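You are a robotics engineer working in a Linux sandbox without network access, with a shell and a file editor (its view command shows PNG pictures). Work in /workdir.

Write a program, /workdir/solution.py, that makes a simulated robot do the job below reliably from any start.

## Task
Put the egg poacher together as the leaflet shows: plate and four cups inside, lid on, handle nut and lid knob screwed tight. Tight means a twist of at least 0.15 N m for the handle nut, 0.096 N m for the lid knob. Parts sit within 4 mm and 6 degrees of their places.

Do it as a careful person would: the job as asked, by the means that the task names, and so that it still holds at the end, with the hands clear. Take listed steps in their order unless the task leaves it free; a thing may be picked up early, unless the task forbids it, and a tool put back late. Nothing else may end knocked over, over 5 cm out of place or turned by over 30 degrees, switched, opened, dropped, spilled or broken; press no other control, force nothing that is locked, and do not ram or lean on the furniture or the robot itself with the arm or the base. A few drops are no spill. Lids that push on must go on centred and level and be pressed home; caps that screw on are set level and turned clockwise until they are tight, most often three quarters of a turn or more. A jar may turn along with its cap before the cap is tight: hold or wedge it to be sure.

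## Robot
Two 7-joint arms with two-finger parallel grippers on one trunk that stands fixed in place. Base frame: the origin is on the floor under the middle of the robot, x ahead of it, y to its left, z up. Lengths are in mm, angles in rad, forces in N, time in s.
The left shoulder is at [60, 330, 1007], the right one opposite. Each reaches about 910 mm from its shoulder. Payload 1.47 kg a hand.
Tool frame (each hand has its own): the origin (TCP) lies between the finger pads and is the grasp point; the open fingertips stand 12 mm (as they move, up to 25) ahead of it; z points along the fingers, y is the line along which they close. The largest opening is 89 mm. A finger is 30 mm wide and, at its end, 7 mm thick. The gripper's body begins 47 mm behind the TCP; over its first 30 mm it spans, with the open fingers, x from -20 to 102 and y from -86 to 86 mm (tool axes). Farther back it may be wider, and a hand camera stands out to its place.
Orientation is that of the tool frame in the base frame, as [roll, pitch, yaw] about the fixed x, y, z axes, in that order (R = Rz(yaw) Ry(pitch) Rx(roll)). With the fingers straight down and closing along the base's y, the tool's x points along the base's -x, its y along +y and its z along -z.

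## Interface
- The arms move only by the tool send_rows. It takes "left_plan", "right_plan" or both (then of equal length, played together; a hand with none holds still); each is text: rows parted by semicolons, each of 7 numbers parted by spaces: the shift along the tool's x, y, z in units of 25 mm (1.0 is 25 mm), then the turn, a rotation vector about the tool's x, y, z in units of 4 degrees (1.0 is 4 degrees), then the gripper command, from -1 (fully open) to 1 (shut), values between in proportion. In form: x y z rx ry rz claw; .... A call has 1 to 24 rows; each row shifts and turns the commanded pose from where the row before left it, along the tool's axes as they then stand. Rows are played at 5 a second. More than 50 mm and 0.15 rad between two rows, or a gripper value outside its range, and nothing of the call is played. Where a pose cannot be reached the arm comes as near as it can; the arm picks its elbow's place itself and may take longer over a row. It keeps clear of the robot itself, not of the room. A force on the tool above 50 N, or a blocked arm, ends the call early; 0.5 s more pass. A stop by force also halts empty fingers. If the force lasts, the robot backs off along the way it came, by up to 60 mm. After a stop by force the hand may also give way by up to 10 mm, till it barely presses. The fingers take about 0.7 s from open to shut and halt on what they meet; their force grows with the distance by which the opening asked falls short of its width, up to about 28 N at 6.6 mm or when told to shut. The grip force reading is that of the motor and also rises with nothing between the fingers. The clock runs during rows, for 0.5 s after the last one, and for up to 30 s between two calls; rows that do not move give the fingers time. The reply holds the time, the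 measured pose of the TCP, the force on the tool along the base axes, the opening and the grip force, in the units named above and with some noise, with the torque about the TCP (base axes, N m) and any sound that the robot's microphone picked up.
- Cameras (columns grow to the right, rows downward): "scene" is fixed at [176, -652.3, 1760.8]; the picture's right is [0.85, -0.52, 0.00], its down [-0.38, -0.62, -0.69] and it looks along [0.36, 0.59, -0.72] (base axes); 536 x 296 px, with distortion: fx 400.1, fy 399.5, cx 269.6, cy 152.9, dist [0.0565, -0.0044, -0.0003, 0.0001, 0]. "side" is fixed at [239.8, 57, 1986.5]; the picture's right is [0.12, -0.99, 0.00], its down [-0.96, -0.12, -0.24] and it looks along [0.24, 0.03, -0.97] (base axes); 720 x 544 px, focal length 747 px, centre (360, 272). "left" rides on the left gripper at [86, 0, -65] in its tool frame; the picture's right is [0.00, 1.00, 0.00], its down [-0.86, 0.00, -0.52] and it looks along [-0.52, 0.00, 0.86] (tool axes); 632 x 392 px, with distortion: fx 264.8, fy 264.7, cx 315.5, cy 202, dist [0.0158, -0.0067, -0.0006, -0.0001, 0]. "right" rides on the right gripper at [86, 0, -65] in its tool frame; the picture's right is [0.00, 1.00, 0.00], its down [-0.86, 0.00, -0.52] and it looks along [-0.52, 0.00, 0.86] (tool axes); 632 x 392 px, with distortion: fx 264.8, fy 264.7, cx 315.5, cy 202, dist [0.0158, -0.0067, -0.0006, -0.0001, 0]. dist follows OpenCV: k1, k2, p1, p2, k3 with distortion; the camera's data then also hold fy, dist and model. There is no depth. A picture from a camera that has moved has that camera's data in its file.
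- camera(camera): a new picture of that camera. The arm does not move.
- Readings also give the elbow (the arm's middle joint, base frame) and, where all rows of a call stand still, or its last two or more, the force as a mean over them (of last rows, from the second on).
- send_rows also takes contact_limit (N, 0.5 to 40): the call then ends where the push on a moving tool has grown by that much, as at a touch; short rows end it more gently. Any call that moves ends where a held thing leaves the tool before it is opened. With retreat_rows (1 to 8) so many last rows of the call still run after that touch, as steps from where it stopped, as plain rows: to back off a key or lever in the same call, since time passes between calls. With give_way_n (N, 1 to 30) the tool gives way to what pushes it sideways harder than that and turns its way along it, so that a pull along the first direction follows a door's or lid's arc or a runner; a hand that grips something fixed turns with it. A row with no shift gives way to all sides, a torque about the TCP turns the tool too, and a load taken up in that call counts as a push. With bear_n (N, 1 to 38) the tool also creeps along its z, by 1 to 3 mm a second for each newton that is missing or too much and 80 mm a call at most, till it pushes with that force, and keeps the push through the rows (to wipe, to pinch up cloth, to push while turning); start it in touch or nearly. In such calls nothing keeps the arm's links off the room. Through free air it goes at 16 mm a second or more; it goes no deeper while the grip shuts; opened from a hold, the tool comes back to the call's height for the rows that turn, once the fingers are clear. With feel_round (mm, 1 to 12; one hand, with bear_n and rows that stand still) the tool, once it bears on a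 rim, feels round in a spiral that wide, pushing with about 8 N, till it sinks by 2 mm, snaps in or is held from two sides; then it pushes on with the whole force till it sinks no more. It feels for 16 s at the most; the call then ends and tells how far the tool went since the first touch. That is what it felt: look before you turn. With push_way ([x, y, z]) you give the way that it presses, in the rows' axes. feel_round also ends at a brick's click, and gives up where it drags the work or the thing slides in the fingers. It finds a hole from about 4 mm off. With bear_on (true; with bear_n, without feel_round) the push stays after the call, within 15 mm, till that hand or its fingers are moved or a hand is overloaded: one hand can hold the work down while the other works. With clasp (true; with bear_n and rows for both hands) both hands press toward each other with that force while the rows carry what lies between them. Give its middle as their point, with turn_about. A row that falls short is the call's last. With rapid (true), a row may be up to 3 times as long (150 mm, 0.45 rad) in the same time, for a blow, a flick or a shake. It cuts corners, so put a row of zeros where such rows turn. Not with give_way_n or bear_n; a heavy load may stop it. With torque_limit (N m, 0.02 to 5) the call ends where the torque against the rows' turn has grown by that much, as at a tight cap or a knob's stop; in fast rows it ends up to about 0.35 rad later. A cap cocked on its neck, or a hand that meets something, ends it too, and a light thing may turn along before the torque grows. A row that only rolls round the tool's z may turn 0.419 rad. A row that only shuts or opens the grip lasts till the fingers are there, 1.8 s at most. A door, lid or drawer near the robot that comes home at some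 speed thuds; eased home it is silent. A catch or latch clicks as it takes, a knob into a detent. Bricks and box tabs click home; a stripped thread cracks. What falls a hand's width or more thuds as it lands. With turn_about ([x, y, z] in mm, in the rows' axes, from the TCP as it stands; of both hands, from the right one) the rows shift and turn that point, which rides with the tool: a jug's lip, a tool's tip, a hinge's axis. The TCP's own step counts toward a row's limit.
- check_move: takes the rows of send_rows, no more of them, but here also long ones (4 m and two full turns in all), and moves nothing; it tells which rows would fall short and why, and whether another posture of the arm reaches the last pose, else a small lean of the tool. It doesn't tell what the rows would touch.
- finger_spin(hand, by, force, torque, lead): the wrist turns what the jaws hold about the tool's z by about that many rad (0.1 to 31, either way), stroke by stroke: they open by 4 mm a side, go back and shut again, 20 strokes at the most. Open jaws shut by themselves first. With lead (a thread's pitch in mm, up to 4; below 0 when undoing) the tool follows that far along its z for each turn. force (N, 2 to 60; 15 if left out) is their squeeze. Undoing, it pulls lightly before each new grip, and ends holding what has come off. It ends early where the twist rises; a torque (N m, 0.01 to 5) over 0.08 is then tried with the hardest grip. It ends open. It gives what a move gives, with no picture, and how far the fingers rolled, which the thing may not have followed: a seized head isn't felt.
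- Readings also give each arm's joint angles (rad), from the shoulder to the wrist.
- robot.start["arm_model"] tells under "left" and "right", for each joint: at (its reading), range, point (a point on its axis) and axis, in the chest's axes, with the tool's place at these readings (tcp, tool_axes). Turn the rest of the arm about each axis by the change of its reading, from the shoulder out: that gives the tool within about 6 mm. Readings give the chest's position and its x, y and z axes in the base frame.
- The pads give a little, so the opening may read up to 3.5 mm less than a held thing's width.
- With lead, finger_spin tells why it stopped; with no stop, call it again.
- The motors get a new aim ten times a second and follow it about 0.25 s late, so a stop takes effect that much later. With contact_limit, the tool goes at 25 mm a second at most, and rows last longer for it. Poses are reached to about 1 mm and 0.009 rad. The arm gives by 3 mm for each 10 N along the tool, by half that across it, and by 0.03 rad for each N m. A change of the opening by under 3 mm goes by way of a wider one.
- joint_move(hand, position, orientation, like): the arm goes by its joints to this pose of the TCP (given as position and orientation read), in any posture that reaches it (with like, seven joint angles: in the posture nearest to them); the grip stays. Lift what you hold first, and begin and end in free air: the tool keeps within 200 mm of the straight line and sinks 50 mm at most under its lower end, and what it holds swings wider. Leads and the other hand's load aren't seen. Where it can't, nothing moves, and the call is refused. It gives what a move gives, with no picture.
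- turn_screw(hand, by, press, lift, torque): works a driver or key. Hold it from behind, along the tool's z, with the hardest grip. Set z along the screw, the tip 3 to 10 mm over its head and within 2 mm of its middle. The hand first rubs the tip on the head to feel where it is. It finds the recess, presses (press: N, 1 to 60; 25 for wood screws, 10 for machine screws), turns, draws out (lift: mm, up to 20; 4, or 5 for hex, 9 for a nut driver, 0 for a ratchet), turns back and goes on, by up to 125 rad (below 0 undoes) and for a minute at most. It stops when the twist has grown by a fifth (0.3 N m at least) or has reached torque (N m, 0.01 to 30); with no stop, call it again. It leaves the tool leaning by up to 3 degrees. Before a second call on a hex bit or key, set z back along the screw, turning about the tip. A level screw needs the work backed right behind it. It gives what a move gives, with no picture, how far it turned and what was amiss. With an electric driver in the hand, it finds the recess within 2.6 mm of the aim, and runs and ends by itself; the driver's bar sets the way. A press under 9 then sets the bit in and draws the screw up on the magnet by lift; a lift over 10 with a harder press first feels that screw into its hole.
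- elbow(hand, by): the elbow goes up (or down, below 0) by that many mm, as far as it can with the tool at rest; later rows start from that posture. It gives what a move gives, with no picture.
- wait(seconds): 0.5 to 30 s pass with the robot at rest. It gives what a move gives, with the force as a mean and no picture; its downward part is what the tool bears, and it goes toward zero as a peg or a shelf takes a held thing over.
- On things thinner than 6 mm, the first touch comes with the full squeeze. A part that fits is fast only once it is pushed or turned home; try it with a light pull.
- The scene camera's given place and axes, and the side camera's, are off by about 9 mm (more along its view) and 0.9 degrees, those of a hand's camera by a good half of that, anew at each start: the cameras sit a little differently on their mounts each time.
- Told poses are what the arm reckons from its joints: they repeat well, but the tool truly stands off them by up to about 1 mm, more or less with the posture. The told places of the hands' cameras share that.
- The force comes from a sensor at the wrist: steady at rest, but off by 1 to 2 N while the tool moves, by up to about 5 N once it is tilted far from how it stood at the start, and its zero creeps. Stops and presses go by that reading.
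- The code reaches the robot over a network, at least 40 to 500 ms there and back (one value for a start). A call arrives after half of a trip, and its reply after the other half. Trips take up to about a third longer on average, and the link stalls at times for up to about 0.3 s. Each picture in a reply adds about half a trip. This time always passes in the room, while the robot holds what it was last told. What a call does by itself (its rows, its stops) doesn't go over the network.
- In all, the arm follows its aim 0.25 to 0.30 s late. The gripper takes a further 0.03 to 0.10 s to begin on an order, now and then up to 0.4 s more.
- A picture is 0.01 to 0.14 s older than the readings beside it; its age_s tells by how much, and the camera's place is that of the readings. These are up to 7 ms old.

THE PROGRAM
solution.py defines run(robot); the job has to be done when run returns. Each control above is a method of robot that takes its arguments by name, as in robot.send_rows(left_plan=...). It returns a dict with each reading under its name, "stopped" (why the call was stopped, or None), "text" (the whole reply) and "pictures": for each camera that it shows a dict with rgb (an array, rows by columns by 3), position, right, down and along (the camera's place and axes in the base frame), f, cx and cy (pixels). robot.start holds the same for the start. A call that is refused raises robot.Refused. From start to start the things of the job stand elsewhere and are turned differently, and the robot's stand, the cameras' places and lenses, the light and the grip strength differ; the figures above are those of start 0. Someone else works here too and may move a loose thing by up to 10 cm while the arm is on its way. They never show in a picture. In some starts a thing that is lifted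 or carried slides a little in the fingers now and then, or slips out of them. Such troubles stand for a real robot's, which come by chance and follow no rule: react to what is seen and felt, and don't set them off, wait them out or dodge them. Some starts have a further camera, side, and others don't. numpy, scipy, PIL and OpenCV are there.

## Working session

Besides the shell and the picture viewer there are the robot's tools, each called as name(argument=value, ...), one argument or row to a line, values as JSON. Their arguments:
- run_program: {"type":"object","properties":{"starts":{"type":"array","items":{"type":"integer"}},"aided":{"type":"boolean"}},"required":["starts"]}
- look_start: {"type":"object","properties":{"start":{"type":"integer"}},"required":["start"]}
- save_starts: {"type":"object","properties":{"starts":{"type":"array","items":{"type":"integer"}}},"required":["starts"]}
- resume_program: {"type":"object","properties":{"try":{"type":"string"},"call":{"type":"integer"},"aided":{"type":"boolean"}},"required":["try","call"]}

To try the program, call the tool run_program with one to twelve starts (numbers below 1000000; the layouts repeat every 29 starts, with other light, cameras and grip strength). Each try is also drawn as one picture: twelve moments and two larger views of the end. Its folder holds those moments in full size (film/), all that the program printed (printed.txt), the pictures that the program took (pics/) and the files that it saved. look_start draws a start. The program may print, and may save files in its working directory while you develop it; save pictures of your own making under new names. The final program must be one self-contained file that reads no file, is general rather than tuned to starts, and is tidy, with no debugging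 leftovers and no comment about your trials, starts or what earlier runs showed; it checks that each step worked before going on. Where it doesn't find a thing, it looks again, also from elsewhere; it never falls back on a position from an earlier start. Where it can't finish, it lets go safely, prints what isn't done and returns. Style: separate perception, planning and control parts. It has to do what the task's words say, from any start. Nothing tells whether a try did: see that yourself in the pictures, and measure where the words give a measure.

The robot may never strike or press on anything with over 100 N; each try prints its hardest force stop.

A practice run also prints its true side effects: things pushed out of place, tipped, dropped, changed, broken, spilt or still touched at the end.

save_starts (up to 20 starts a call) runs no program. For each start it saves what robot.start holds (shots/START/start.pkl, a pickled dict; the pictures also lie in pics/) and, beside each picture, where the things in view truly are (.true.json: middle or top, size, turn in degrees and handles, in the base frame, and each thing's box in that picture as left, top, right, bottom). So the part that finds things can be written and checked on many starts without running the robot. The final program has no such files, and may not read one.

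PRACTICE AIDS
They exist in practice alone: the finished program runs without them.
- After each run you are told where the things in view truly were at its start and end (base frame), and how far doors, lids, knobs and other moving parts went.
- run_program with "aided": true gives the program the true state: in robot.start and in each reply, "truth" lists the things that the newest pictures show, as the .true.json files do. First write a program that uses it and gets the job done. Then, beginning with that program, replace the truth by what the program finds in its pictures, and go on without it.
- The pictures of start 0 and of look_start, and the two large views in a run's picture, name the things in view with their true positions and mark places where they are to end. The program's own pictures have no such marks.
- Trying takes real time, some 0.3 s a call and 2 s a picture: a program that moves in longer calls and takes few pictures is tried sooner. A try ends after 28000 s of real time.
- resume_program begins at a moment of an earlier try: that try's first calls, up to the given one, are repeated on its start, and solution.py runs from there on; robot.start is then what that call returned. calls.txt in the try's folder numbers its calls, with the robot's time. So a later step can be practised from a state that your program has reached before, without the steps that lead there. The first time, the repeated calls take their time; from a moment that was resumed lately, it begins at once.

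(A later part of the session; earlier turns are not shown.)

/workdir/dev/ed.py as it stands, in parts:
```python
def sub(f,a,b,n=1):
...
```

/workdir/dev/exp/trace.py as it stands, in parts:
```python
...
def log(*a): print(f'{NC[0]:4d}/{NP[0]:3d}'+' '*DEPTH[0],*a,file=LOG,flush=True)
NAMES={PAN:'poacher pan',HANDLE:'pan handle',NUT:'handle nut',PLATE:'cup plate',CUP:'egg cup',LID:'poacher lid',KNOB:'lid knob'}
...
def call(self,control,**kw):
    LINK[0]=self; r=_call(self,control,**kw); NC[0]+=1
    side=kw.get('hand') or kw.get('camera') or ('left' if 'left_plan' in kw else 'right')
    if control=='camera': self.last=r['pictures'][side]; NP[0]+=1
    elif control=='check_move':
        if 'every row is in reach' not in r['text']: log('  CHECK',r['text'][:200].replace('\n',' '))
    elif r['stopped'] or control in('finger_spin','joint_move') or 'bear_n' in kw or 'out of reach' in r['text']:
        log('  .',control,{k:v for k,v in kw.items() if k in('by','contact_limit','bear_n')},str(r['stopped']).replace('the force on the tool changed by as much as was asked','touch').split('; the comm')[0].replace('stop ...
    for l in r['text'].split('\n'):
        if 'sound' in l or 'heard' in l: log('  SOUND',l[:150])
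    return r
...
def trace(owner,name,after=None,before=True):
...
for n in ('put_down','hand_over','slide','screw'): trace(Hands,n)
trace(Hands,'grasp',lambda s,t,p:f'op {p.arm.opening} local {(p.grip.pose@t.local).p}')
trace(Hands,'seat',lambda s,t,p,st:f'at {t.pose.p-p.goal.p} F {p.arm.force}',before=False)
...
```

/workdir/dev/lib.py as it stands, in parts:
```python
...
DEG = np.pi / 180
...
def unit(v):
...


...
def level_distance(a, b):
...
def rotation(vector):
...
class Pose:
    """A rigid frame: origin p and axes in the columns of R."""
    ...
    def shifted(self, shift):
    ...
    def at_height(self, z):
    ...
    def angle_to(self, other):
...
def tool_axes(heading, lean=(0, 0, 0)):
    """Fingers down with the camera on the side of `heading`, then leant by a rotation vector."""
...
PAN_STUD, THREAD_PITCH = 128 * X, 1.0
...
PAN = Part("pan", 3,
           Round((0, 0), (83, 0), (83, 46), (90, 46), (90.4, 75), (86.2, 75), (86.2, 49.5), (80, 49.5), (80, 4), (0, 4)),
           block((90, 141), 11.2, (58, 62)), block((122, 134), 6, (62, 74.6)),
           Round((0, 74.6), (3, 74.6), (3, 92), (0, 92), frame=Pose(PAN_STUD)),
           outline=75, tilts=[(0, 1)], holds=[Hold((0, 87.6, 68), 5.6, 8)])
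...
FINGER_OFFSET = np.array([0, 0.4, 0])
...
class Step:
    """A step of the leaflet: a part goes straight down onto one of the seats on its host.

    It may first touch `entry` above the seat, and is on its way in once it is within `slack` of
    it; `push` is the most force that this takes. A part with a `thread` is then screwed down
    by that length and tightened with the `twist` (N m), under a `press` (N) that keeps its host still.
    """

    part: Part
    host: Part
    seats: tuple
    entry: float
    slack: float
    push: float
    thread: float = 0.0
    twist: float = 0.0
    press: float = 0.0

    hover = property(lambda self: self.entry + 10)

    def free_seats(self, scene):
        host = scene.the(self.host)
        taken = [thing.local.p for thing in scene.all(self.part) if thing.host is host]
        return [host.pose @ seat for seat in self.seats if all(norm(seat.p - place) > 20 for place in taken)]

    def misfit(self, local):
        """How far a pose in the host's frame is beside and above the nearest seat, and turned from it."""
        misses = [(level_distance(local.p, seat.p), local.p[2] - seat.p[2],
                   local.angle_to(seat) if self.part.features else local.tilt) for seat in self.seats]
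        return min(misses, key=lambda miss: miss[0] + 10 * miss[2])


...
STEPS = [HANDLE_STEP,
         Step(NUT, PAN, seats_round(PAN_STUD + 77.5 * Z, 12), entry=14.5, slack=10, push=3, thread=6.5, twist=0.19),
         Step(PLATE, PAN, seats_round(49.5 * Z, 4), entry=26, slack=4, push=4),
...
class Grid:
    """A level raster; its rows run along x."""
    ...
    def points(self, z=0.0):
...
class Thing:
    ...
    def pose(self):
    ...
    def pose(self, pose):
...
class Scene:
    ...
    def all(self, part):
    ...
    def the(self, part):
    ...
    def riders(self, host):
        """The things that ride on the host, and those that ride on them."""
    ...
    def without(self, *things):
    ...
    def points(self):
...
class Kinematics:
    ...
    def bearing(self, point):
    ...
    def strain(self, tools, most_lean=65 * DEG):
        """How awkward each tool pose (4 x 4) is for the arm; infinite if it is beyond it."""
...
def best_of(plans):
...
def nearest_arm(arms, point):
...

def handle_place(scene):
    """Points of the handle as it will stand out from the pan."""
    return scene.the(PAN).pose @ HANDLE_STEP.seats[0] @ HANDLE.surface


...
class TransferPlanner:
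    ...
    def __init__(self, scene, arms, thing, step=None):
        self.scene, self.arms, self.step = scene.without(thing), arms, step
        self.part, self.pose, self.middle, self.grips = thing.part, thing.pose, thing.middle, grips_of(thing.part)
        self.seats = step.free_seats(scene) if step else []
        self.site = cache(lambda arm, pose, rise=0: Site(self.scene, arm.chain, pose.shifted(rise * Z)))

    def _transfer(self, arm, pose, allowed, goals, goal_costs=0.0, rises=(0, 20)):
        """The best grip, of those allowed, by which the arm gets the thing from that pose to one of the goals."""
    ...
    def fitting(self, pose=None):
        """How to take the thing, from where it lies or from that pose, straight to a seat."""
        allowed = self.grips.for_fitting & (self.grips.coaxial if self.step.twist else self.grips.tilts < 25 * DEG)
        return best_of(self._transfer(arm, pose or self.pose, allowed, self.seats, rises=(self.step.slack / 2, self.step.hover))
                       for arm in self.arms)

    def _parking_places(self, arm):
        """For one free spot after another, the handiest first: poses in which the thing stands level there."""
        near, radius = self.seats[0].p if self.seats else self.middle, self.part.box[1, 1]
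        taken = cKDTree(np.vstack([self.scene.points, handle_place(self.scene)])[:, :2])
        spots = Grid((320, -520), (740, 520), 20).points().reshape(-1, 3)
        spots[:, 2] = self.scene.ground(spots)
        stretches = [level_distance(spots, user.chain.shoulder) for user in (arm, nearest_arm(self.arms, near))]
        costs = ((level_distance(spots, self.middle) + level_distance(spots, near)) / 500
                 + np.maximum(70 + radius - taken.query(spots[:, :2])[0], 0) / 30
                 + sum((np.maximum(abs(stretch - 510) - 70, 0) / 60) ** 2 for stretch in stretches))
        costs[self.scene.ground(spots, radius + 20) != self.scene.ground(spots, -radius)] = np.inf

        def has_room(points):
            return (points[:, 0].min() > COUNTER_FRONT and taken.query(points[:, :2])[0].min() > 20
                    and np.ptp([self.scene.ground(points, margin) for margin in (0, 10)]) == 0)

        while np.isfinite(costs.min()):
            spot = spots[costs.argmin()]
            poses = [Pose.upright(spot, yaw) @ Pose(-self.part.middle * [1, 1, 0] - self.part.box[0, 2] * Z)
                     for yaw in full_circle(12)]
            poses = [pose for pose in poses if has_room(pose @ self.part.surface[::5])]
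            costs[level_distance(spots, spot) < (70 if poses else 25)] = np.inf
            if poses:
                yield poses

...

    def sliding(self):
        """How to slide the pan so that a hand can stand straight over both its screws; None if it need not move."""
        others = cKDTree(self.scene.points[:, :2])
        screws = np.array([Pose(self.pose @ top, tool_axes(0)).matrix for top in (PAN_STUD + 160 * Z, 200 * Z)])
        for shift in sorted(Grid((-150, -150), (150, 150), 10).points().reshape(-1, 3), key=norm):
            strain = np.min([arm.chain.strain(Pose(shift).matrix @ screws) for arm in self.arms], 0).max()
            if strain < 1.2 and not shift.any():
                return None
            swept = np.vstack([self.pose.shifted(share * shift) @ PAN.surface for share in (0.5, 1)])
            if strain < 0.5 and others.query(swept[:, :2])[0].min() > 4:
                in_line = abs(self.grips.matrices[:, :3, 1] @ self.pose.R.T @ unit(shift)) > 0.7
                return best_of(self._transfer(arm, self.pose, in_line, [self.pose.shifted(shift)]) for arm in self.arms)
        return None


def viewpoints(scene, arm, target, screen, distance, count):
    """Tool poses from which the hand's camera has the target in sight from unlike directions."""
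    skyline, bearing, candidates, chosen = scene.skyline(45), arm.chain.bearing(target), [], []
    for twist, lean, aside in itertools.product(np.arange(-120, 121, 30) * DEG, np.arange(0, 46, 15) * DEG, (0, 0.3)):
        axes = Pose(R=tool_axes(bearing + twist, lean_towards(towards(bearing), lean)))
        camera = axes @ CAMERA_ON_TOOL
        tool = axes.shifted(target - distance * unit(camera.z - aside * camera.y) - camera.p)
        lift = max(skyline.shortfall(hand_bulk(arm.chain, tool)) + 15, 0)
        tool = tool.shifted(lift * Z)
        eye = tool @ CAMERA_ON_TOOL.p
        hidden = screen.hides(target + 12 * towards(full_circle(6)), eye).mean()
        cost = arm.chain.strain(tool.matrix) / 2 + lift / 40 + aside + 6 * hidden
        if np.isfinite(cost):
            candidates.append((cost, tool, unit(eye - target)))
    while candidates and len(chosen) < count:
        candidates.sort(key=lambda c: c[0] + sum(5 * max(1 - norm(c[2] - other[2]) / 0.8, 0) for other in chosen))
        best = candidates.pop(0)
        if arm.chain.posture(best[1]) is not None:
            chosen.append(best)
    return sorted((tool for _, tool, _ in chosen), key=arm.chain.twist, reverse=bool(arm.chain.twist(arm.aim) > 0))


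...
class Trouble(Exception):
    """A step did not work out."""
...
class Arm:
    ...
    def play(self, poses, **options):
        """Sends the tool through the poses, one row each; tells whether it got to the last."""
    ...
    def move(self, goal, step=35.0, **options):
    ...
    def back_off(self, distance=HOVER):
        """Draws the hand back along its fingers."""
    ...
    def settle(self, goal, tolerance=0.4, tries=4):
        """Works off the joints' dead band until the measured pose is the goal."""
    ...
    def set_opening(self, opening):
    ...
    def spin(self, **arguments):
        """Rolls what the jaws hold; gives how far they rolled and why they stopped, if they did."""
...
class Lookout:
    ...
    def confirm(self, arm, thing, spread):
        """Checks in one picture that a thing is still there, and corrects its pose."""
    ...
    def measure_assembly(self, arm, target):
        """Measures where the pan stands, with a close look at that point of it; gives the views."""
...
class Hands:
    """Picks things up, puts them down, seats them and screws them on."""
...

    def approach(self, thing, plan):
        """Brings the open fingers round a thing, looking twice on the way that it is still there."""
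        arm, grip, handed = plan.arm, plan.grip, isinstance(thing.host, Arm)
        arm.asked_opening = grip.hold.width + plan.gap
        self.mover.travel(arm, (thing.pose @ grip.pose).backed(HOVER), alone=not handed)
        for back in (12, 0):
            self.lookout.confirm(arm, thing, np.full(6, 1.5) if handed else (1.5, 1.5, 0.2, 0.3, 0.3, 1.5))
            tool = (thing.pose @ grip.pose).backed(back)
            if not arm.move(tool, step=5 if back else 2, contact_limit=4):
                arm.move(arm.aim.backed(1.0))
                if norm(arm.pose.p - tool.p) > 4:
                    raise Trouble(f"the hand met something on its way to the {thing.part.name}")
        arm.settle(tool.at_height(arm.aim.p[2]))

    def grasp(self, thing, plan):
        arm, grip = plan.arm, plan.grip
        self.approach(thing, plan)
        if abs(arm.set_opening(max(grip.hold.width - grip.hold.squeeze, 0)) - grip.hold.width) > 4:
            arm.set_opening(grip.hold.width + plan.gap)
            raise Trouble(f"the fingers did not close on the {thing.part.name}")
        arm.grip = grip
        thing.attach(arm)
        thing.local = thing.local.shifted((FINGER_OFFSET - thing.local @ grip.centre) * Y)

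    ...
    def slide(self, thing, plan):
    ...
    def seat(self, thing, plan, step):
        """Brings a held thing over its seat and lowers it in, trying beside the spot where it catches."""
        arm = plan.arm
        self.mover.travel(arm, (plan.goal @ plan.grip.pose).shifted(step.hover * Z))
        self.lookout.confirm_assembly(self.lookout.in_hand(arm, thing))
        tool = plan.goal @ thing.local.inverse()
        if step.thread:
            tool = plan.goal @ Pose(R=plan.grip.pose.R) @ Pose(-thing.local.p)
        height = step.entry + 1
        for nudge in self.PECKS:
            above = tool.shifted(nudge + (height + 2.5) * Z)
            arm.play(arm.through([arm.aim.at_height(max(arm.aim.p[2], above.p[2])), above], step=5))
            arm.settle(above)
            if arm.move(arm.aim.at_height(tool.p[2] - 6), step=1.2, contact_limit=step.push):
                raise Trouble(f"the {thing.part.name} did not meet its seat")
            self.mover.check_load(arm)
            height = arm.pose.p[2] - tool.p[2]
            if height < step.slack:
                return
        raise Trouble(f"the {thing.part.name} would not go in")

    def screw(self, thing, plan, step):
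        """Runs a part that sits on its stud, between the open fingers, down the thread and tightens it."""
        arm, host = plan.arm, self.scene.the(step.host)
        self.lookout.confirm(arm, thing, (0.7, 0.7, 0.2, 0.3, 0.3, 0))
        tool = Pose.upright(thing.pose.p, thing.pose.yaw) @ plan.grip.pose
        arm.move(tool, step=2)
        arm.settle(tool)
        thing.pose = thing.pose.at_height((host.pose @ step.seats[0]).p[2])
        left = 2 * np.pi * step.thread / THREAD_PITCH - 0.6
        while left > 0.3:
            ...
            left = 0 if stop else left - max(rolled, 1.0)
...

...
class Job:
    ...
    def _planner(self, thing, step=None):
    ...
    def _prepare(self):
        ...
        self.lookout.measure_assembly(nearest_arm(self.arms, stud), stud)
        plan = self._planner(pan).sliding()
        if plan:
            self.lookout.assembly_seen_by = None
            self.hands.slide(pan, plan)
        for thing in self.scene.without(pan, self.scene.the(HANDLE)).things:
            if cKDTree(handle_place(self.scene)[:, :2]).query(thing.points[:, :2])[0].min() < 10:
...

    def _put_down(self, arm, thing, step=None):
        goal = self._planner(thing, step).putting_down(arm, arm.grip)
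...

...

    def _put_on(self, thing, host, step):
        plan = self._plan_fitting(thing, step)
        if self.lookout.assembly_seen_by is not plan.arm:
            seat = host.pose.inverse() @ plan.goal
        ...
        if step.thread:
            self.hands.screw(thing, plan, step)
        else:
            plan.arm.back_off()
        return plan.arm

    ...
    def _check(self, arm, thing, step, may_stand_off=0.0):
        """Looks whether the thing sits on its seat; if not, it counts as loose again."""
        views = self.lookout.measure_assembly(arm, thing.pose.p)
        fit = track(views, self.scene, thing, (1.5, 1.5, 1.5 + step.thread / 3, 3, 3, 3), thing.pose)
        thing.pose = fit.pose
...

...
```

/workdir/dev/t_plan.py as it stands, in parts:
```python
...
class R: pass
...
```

```bash
cd /workdir/dev
python3 - <<'E'
from ed import sub
sub('07','''    by that length and tightened with the `twist` (N m), under a `press` (N) that keeps its host still.
''','''    by that length and tightened with the `twist` (N m). Its host is kept from turning along
    by a `press` (N) on the part, or is `steadied` by the other hand.
''')
sub('07','''    press: float = 0.0
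''','''    press: float = 0.0
    steadied: bool = False
''')
sub('07','''    def misfit(self, local):
        """How far a pose in the host's frame is beside and above the nearest seat, and turned from it."""
        misses = [(level_distance(local.p, seat.p), local.p[2] - seat.p[2],
                   local.angle_to(seat) if self.part.features else local.tilt) for seat in self.seats]
        return min(misses, key=lambda miss: miss[0] + 10 * miss[2])
''','''    def nearest_seat(self, local):
        return min(self.seats, key=lambda seat: level_distance(local.p, seat.p) + 10 * local.angle_to(seat))

    def misfit(self, local):
        """How far a pose in the host's frame is beside and above the nearest seat, and turned from it."""
        seat = self.nearest_seat(local)
        return level_distance(local.p, seat.p), local.p[2] - seat.p[2], local.angle_to(seat) if self.part.features else local.tilt
''')
sub('07','thread=6.5, twist=0.19)','thread=6.5, twist=0.18, steadied=True)')
sub('24','''def handle_place(scene):''','''def arm_by_the_stud(arms, pan_pose):
    """The arm that can work on the pan's stud while the other one holds the far rim."""
    return max(arms, key=lambda arm: arm.outward @ pan_pose.x)


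def handle_place(scene):''')
sub('24','''        return best_of(self._transfer(arm, pose or self.pose, allowed, self.seats, rises=(self.step.slack / 2, self.step.hover))
                       for arm in self.arms)''','''        return best_of(self._transfer(arm, pose or self.pose, allowed, self.seats, rises=(self.step.slack / 2, self.step.hover))
                       for arm in self.fitters)''')
sub('24','''        self.site = cache(''','''        self.fitters = [arm_by_the_stud(arms, scene.the(PAN).pose)] if step and step.steadied else arms
        self.site = cache(''')
sub('24','nearest_arm(self.arms, near))]','nearest_arm(self.fitters, near))]')
s=open('parts/24_plan.py').read()
a=s.index('    def sliding(self):'); b=s.index('def viewpoints')
s=s[:a]+'''    def sliding(self):
        """How to slide the pan the shortest way to where its screws are well within reach."""
        others = cKDTree(self.scene.points[:, :2])
        for shift in sorted(Grid((-200, -200), (200, 200), 10).points().reshape(-1, 3), key=norm)[1:]:
            if screwing_strain(self.arms, self.pose.shifted(shift)) > 0.5:
                continue
            if all(others.query((self.load + share * shift)[:, :2])[0].min() > 4 for share in (0.5, 1)):
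                in_line = abs(self.grips.matrices[:, :3, 1] @ self.pose.R.T @ unit(shift)) > 0.7
                return best_of(self._transfer(arm, self.pose, in_line, [self.pose.shifted(shift)]) for arm in self.arms)
        return None


'''+s[b:]
open('parts/24_plan.py','w').write(s)
sub('24','''def handle_place(scene):''','''def screwing_strain(arms, pan_pose):
    """How awkward it is to stand a hand straight over the worse of the pan's two screws."""
    nut, knob = (Pose(pan_pose @ top, tool_axes(0)).matrix for top in (PAN_STUD + 160 * Z, 200 * Z))
    return max(arm_by_the_stud(arms, pan_pose).chain.strain(nut), min(arm.chain.strain(knob) for arm in arms))


def handle_place(scene):''')
sub('24','''        others = cKDTree(self.scene.points[:, :2])
        for shift''','''        others = cKDTree(self.scene.without(*self.riders).points[:, :2])
        load = np.vstack([self.pose @ PAN.surface] + [rider.points for rider in self.riders])[::3]
        for shift''')
sub('24','(self.load + share','(load + share')
sub('24','''        self.seats = step.free_seats(scene) if step else []
''','''        self.riders, self.seats = scene.riders(thing), step.free_seats(scene) if step else []
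''')
s=open('parts/34_skills.py').read()
a=s.index('    def screw(self, thing')
s=s[:a]+'''    @contextlib.contextmanager
    def holding(self, thing, plan):
        """Keeps a thing still with one hand while the other one works on it."""
        try:
            self.approach(thing, plan, alone=False)
            self._shut(thing, plan)
            yield
        finally:
            plan.arm.set_opening(plan.grip.hold.width + plan.gap)
            plan.arm.back_off()

    def screw(self, thing, plan, step):
        """Runs a part that sits on its stud, between the open fingers, down the thread and tightens it."""
        arm, host = plan.arm, self.scene.the(step.host)
        self._centre_on(thing, plan)
        thing.pose = thing.pose.at_height((host.pose @ step.seats[0]).p[2])
        left = 2 * np.pi * step.thread / THREAD_PITCH - 0.6
        while left > 0.3:
            rolled, stop = arm.spin(by=min(left, 20.0), lead=THREAD_PITCH, torque=0.08)
            left = 0 if stop else left - max(rolled, 1.0)
        tight_strokes = (twist for twist in self._strokes(thing, plan, step) if twist >= step.twist)
        proofs = list(itertools.islice(tight_strokes, 3))
        arm.set_opening(plan.grip.hold.width + 9)
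        arm.aim = arm.pose
        if len(proofs) < 3:
            raise Trouble(f"the {thing.part.name} did not come tight")

    def _centre_on(self, thing, plan):
        """Sets the open fingers evenly round a part on its stud."""
        self.lookout.confirm(plan.arm, thing, (1, 1, 0.2, 0.3, 0.3, 0))
        tool = Pose(thing.pose.p + plan.grip.pose.p[2] * Z, tool_axes(plan.arm.aim.yaw)) @ Pose(-FINGER_OFFSET)
        plan.arm.move(tool, step=2)
        plan.arm.settle(tool)

    def _strokes(self, thing, plan, step):
        """Turns the part on in short strokes with the hardest grip; gives the twist at rest after each."""
        arm, pressing = plan.arm, {"bear_n": step.press} if step.press else {}
        for _ in range(5):
            arm.set_opening(plan.grip.hold.width + 9)
            arm.aim = arm.pose
            arm.move(Pose(arm.aim.p, tool_axes(arm.chain.bearing(arm.aim.p) + 30 * DEG)))
            self._centre_on(thing, plan)
            idle = arm.torque[2]
            self._shut(thing, plan)
            for _ in range(15):
                arm.play(3 * [arm.aim] + 2 * [arm.aim @ Pose(R=rotation(10 * DEG * Z))], **pressing)
                yield arm.torque[2] - idle
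'''
open('parts/34_skills.py','w').write(s)
sub('34','''    def approach(self, thing, plan):''','''    def approach(self, thing, plan, alone=True):''')
sub('34','alone=not handed)','alone and not handed)')
sub('34','''    def grasp(self, thing, plan):
        arm, grip = plan.arm, plan.grip
        self.approach(thing, plan)
        if abs(arm.set_opening(max(grip.hold.width - grip.hold.squeeze, 0)) - grip.hold.width) > 4:
            arm.set_opening(grip.hold.width + plan.gap)
            raise Trouble(f"the fingers did not close on the {thing.part.name}")
        arm.grip = grip
''','''    def _shut(self, thing, plan):
        hold = plan.grip.hold
        if abs(plan.arm.set_opening(max(hold.width - hold.squeeze, 0)) - hold.width) > 4:
            plan.arm.set_opening(hold.width + plan.gap)
            raise Trouble(f"the fingers did not close on the {thing.part.name}")

    def grasp(self, thing, plan):
        arm, grip = plan.arm, plan.grip
        self.approach(thing, plan)
        self._shut(thing, plan)
        arm.grip = grip
''')
sub('40','''        plan = self._planner(pan).sliding()
        if plan:
            self.lookout.assembly_seen_by = None
            self.hands.slide(pan, plan)
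        for thing''','''        self._draw_pan_near()
        for thing''')
sub('40','''    def _put_down(self, arm''','''    def _draw_pan_near(self):
        pan = self.scene.the(PAN)
        plan = screwing_strain(self.arms, pan.pose) > 1.2 and self._planner(pan).sliding()
        if plan:
            self.hands.slide(pan, plan)
            self.lookout.measure_assembly(arm_by_the_stud(self.arms, pan.pose), pan.pose @ (PAN_STUD + 70 * Z))

    def _put_down(self, arm''')
sub('40','''    def _put_on(self, thing, host, step):
''','''    def _put_on(self, thing, host, step):
        self._draw_pan_near()
''')
sub('40','''        if step.thread:
            self.hands.screw(thing, plan, step)
        else:
            plan.arm.back_off()
        return plan.arm
''','''        if step.thread:
            self._screw(thing, plan, step)
        plan.arm.back_off()
        return plan.arm

    def _screw(self, thing, plan, step):
        helper = next(arm for arm in self.arms if arm is not plan.arm)
        hold = step.steadied and self._planner(thing.host).holding(helper, thing.pose.p)
        with self.hands.holding(thing.host, hold) if hold else contextlib.nullcontext():
            self.hands.screw(thing, plan, step)
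''')
sub('40','''        self.hands.screw(thing, plan, step)
        return plan.arm

    def _check''','''        self._screw(thing, plan, step)
        plan.arm.back_off()
        return plan.arm

    def _check''')
sub('40','''        views = self.lookout.measure_assembly(arm, thing.pose.p)
''','''        thing.local = step.nearest_seat(thing.local).shifted(may_stand_off / 2 * Z)
        views = self.lookout.measure_assembly(arm, thing.pose.p)
''')
sub('exp/trace.py',"""trace(Hands,'grasp'""","""_strokes=Hands._strokes
def strokes(self,thing,plan,step):
    out=[]
    try:
        for t in _strokes(self,thing,plan,step): out.append('%d@%s'%(t*100,rel(step))); yield t
    finally: log('  strokes',*out)
def rel(step):
    T={t['name']:t for t in LINK[0].readings.get('truth',[])}
    try: return '%.0f'%((T[NAMES[step.host]]['yaw']-T[NAMES[step.part]]['yaw']-REL0[0]+180)%360-180)
    except KeyError: return ''
Hands._strokes=strokes; REL0=[0]; _screw=Hands.screw
def screw(self,thing,plan,step):
    REL0[0]=0; REL0[0]=float(rel(step) or 0); return _screw(self,thing,plan,step)
Hands.screw=screw
trace(Hands,'grasp'""")
sub('exp/trace.py'," or 'bear_n' in kw or"," or")
E
python3 build.py exp/trace.py; python3 -c "import lib"; python3 -m pyflakes lib.py 2>&1 | head; cat parts/12_find.py; cat t_plan.py
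```

```text
python3.13: No module named pyflakes
def template(part, yaw, step):
    """A part as seen from above, centred on its body: two channels of edges and one of colour."""
    half = step * np.ceil((norm(part.box - part.body.middle).max() + 15) / step)
    layers = np.zeros((int(2 * half / step) + 1,) * 2 + (3,), np.float32)
    pose = Pose.upright((half, half, 0), yaw) @ Pose(-part.body.middle)
    points, tangents = part.edges(part.middle + (1, 1, 3000))
    level = (abs(points[:, 2] - part.outline) < 8) & (abs(tangents[:, 2]) < 0.5)
    rows, columns, _ = np.int32(np.round(pose @ points[level] / step)).T
    np.add.at(layers[..., :2], (rows, columns), doubled((tangents[level] @ pose.R.T)[:, :2] * [1, -1]) / level.sum())
    inside = cv2.fillConvexPoly(np.zeros(layers.shape[:2], np.uint8),
                                cv2.convexHull(np.int32(np.round(pose @ part.body.surface / step))[:, 1::-1].copy()), 1)
    around = abs(cv2.distanceTransform(1 - inside, cv2.DIST_L2, 3) * step - 10) < 5
    layers[..., 2] = inside / inside.sum() - around / around.sum()
    return layers


def likely_places(views, part, scene, near, reach, count):
    """Upright poses of the body's middle where the views look most like that part, the best first."""
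    step = 2.5
    grid = Grid(near - reach, near + reach, step)
    colour = part.colour or (lambda rgb: np.zeros(rgb.shape[:2]))
    seen = grid.average(views, lambda rgb: np.dstack([widened(thin_edges(rgb), 1), colour(rgb)]),
                        scene.ground(grid.points()) + part.outline - part.box[0, 2])
    yaws = np.arange(0, part.period, 5 * DEG) if part in (HANDLE, PLATE) else [0.0]
    likeness = np.array([correlate(seen, template(part, yaw, step)) for yaw in yaws])
    best, places = np.where(scene.may_hold(grid.points()), likeness.max(0), -1), []
    for _ in range(count):
        row, column = np.unravel_index(best.argmax(), best.shape)
        places.append(Pose.upright(grid.points()[row, column], yaws[likeness[:, row, column].argmax()]))
        best[norm(grid.xy - grid.xy[row, column]) < part.body.span / 2] = -1
    return places


def spun(views, part, pose):
    """The poses, turned about the part's axis, at which its features show best."""
    if part.features is None:
        return [pose]
    radius = norm(np.cross(part.features.surface, part.axis)).max()
    poses = [pose @ Pose(R=rotation(part.axis * angle))
             for angle in np.linspace(0, part.period, int(part.period * radius / 2.5), endpoint=False)]
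    scores = np.array([evidence(*match(views, part.features, p, 1)) for p in poses])
    peaks = np.flatnonzero((scores >= np.maximum(np.roll(scores, 1), np.roll(scores, -1))))
    return [poses[i] for i in sorted(peaks, key=lambda i: -scores[i])[:3] if scores[i] >= scores.max() - 0.4 * np.ptp(scores)]


def resting_fits(views, part, place, scene):
    """For each way that the part's body may lie near that place: whether it is level, and its best shift."""
    footprint = place @ (1.2 * (part.body.surface - part.body.middle))
    for height, (tilt, count) in itertools.product(np.unique(scene.support(footprint)), part.tilts):
        turns = (full_circle(count)[:, None] + np.array([-4, -2, 0, 2, 4] if part is HANDLE else [0]) * DEG).ravel()
        for turn in turns:
            start = Pose.upright(place.p, place.yaw + turn) @ Pose(R=rotation(tilt * DEG * Y)) @ Pose(-part.body.middle)
            start = start.shifted((height - (start @ part.body.surface)[:, 2].min()) * Z)
            yield count == 1, Fit(views, part.body, start, (8, 8, 0, 0, 0, 0)).scan()


def identify(views, part, place, scene, last_seen=None):
    """The best fit of a part whose body lies about at that place, whichever way up it is."""
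    rough = sorted(resting_fits(views, part, place, scene), key=lambda entry: -entry[1].evidence)
    guesses = [(level, fit.pose) for rank, (level, fit) in enumerate(rough) if rank < 4 or level]
    sway, fits = min(5.0, 250 / part.body.span), []
    for level, guess in guesses + ([(False, last_seen)] if last_seen else []):
        spread = np.array([1.2, 1.2, 0.3, 0, 0, sway] if level else [1.5, 1.5, 2, sway, sway, sway])
        pose = guess if guess is last_seen else Fit(views, part.body, guess, spread).search().polish().pose
        for turned in spun(views, part, pose):
            turns = np.maximum(spread[3:] / 2, 4 * abs(turned.R @ part.axis))
            fit = Fit(views, part, turned, np.r_[spread[:3], turns], Pose(pose @ part.body.middle))
            fit.search((1, 1, 0)).polish()
            fits.append((fit.evidence * scene.plausibility(part, fit.pose) * (1.12 if level else 1), fit))
    best = max(fits, key=lambda entry: entry[0])[1]
    if part is HANDLE and chamfer_on_top(views, best.pose):
        best = Fit(views, HANDLE, best.pose @ Pose(R=rotation(np.pi * X)), np.full(6, 0.3)).polish()
    return best


def chamfer_on_top(views, pose):
    """Whether the handle is the other way up: its faces differ only in the chamfer under its square hole."""
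    votes = 0.0
    for view, face in itertools.product(views, (1, -1)):
        facing = face * pose.z @ unit(view.camera.p - pose.p)
        strips = Grid((5.5, -4), (10.5, 4), 1).points(7.5 * face)
        points = pose @ np.array([strips @ rotation(Z * angle) for angle in full_circle(4)])
        if facing > 0.35 and view.sees(points[:, 0, 0]).all():
            colours = view.sample(view.rgb, view.project(points)).mean(2)
            unlike_face = norm(colours - colours[:, -1:])
            votes += face * facing * (np.mean(unlike_face[:, 2] / (unlike_face.max(1) + 5)) - 0.45)
    return votes > 0


def best_views(views, point, count=3):
    showing = [view for view in views if view.sees(point + 15 * towards(full_circle(4))).all()]
    return sorted(showing, key=lambda view: norm(view.camera.p - point))[:count]


def colour_share(views, part, pose):
    """How much of the part's colour the views show where its body would be."""
    points = pose @ part.body.surface
    shades = [part.colour(view.sample(view.rgb, view.project(points)))[view.sees(points)] for view in views]
    return np.concatenate(shades + [[0.0]]).mean()


def convincing(fit, least_score=0.2):
    """Whether a fitted part is really there."""
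    part = fit.shape
    return fit.score > least_score and (part.colour is None or colour_share(fit.views, part, fit.pose) > 0.2)


def find_leaflet(views, board):
    """The leaflet's stand, searched for along the back of the board."""
    starts = [board @ Pose((BOARD_HALF[0] + x, y, -BOARD_THICKNESS)) for x in range(0, 80, 15) for y in range(-120, 121, 15)]
    starts.sort(key=lambda pose: -match(views, LEAFLET, pose, 3)[0])
    return max((Fit(views, LEAFLET, pose, (6, 6, 0, 0, 0, 0.5)).search((3, 2, 1, 0)) for pose in starts[:4]),
               key=lambda fit: fit.score)
import sys,time
from lib import *; from common import *
class R: pass
def desc(p,th):
    if not p: return None
    g=p.grip; a=p.arm; t0,t1=th.pose@g.pose,p.goal@g.pose; L=lambda t: f'{np.degrees(np.arccos(-t.z[2].clip(-1,1))):.0f}/{a.chain.twist(t)/DEG:.0f}'
    i=grips_of(th.part).all.index(g)
    return f'{a.side[0]} c{p.cost:.1f} gap{p.gap} h{th.part.holds.index(g.hold)} v{grips_of(th.part).costs[i]:.0f} {L(t0)}>{L(t1)} {p.goal.p.round()}'
for s in map(int,sys.argv[1:]):
    r=R(); r.start=load(s); link=Link(r); arms=[Arm(link,x) for x in SIDES]; sc=scene_of(s); P=lambda: TransferPlanner(sc,arms,th,step); print('== start',s)
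    t0=time.time(); p=TransferPlanner(sc,arms,sc.the(PAN)).sliding()
    if p: print('  pan',desc(p,sc.the(PAN)),'%.1fs'%(time.time()-t0)); sc.the(PAN).pose=p.goal
    for step in STEPS:
        for th in sc.all(step.part):
            t0=time.time(); p=P().fitting(); o=''
            if not p:
                q=P().parking()
                if q: o='park '+desc(q,th); th.pose=q.goal
                else:
                    h=P().handover()
                    if h: o='hand '+desc(h[0],th); th.pose=h[0].goal; h[1].goal=P().putting_down(h[1].arm,h[1].grip); o+=' | '+desc(h[1],th); th.pose=h[1].goal
                p=P().fitting()
            if o or not p or p.cost>1.5 or time.time()-t0>3: print('  ',th.part.name,o,'fit',desc(p,th),'%.1fs'%(time.time()-t0),flush=True)
            th.pose=p.goal if p else step.free_seats(sc)[0]; th.attach(sc.the(step.host))
```

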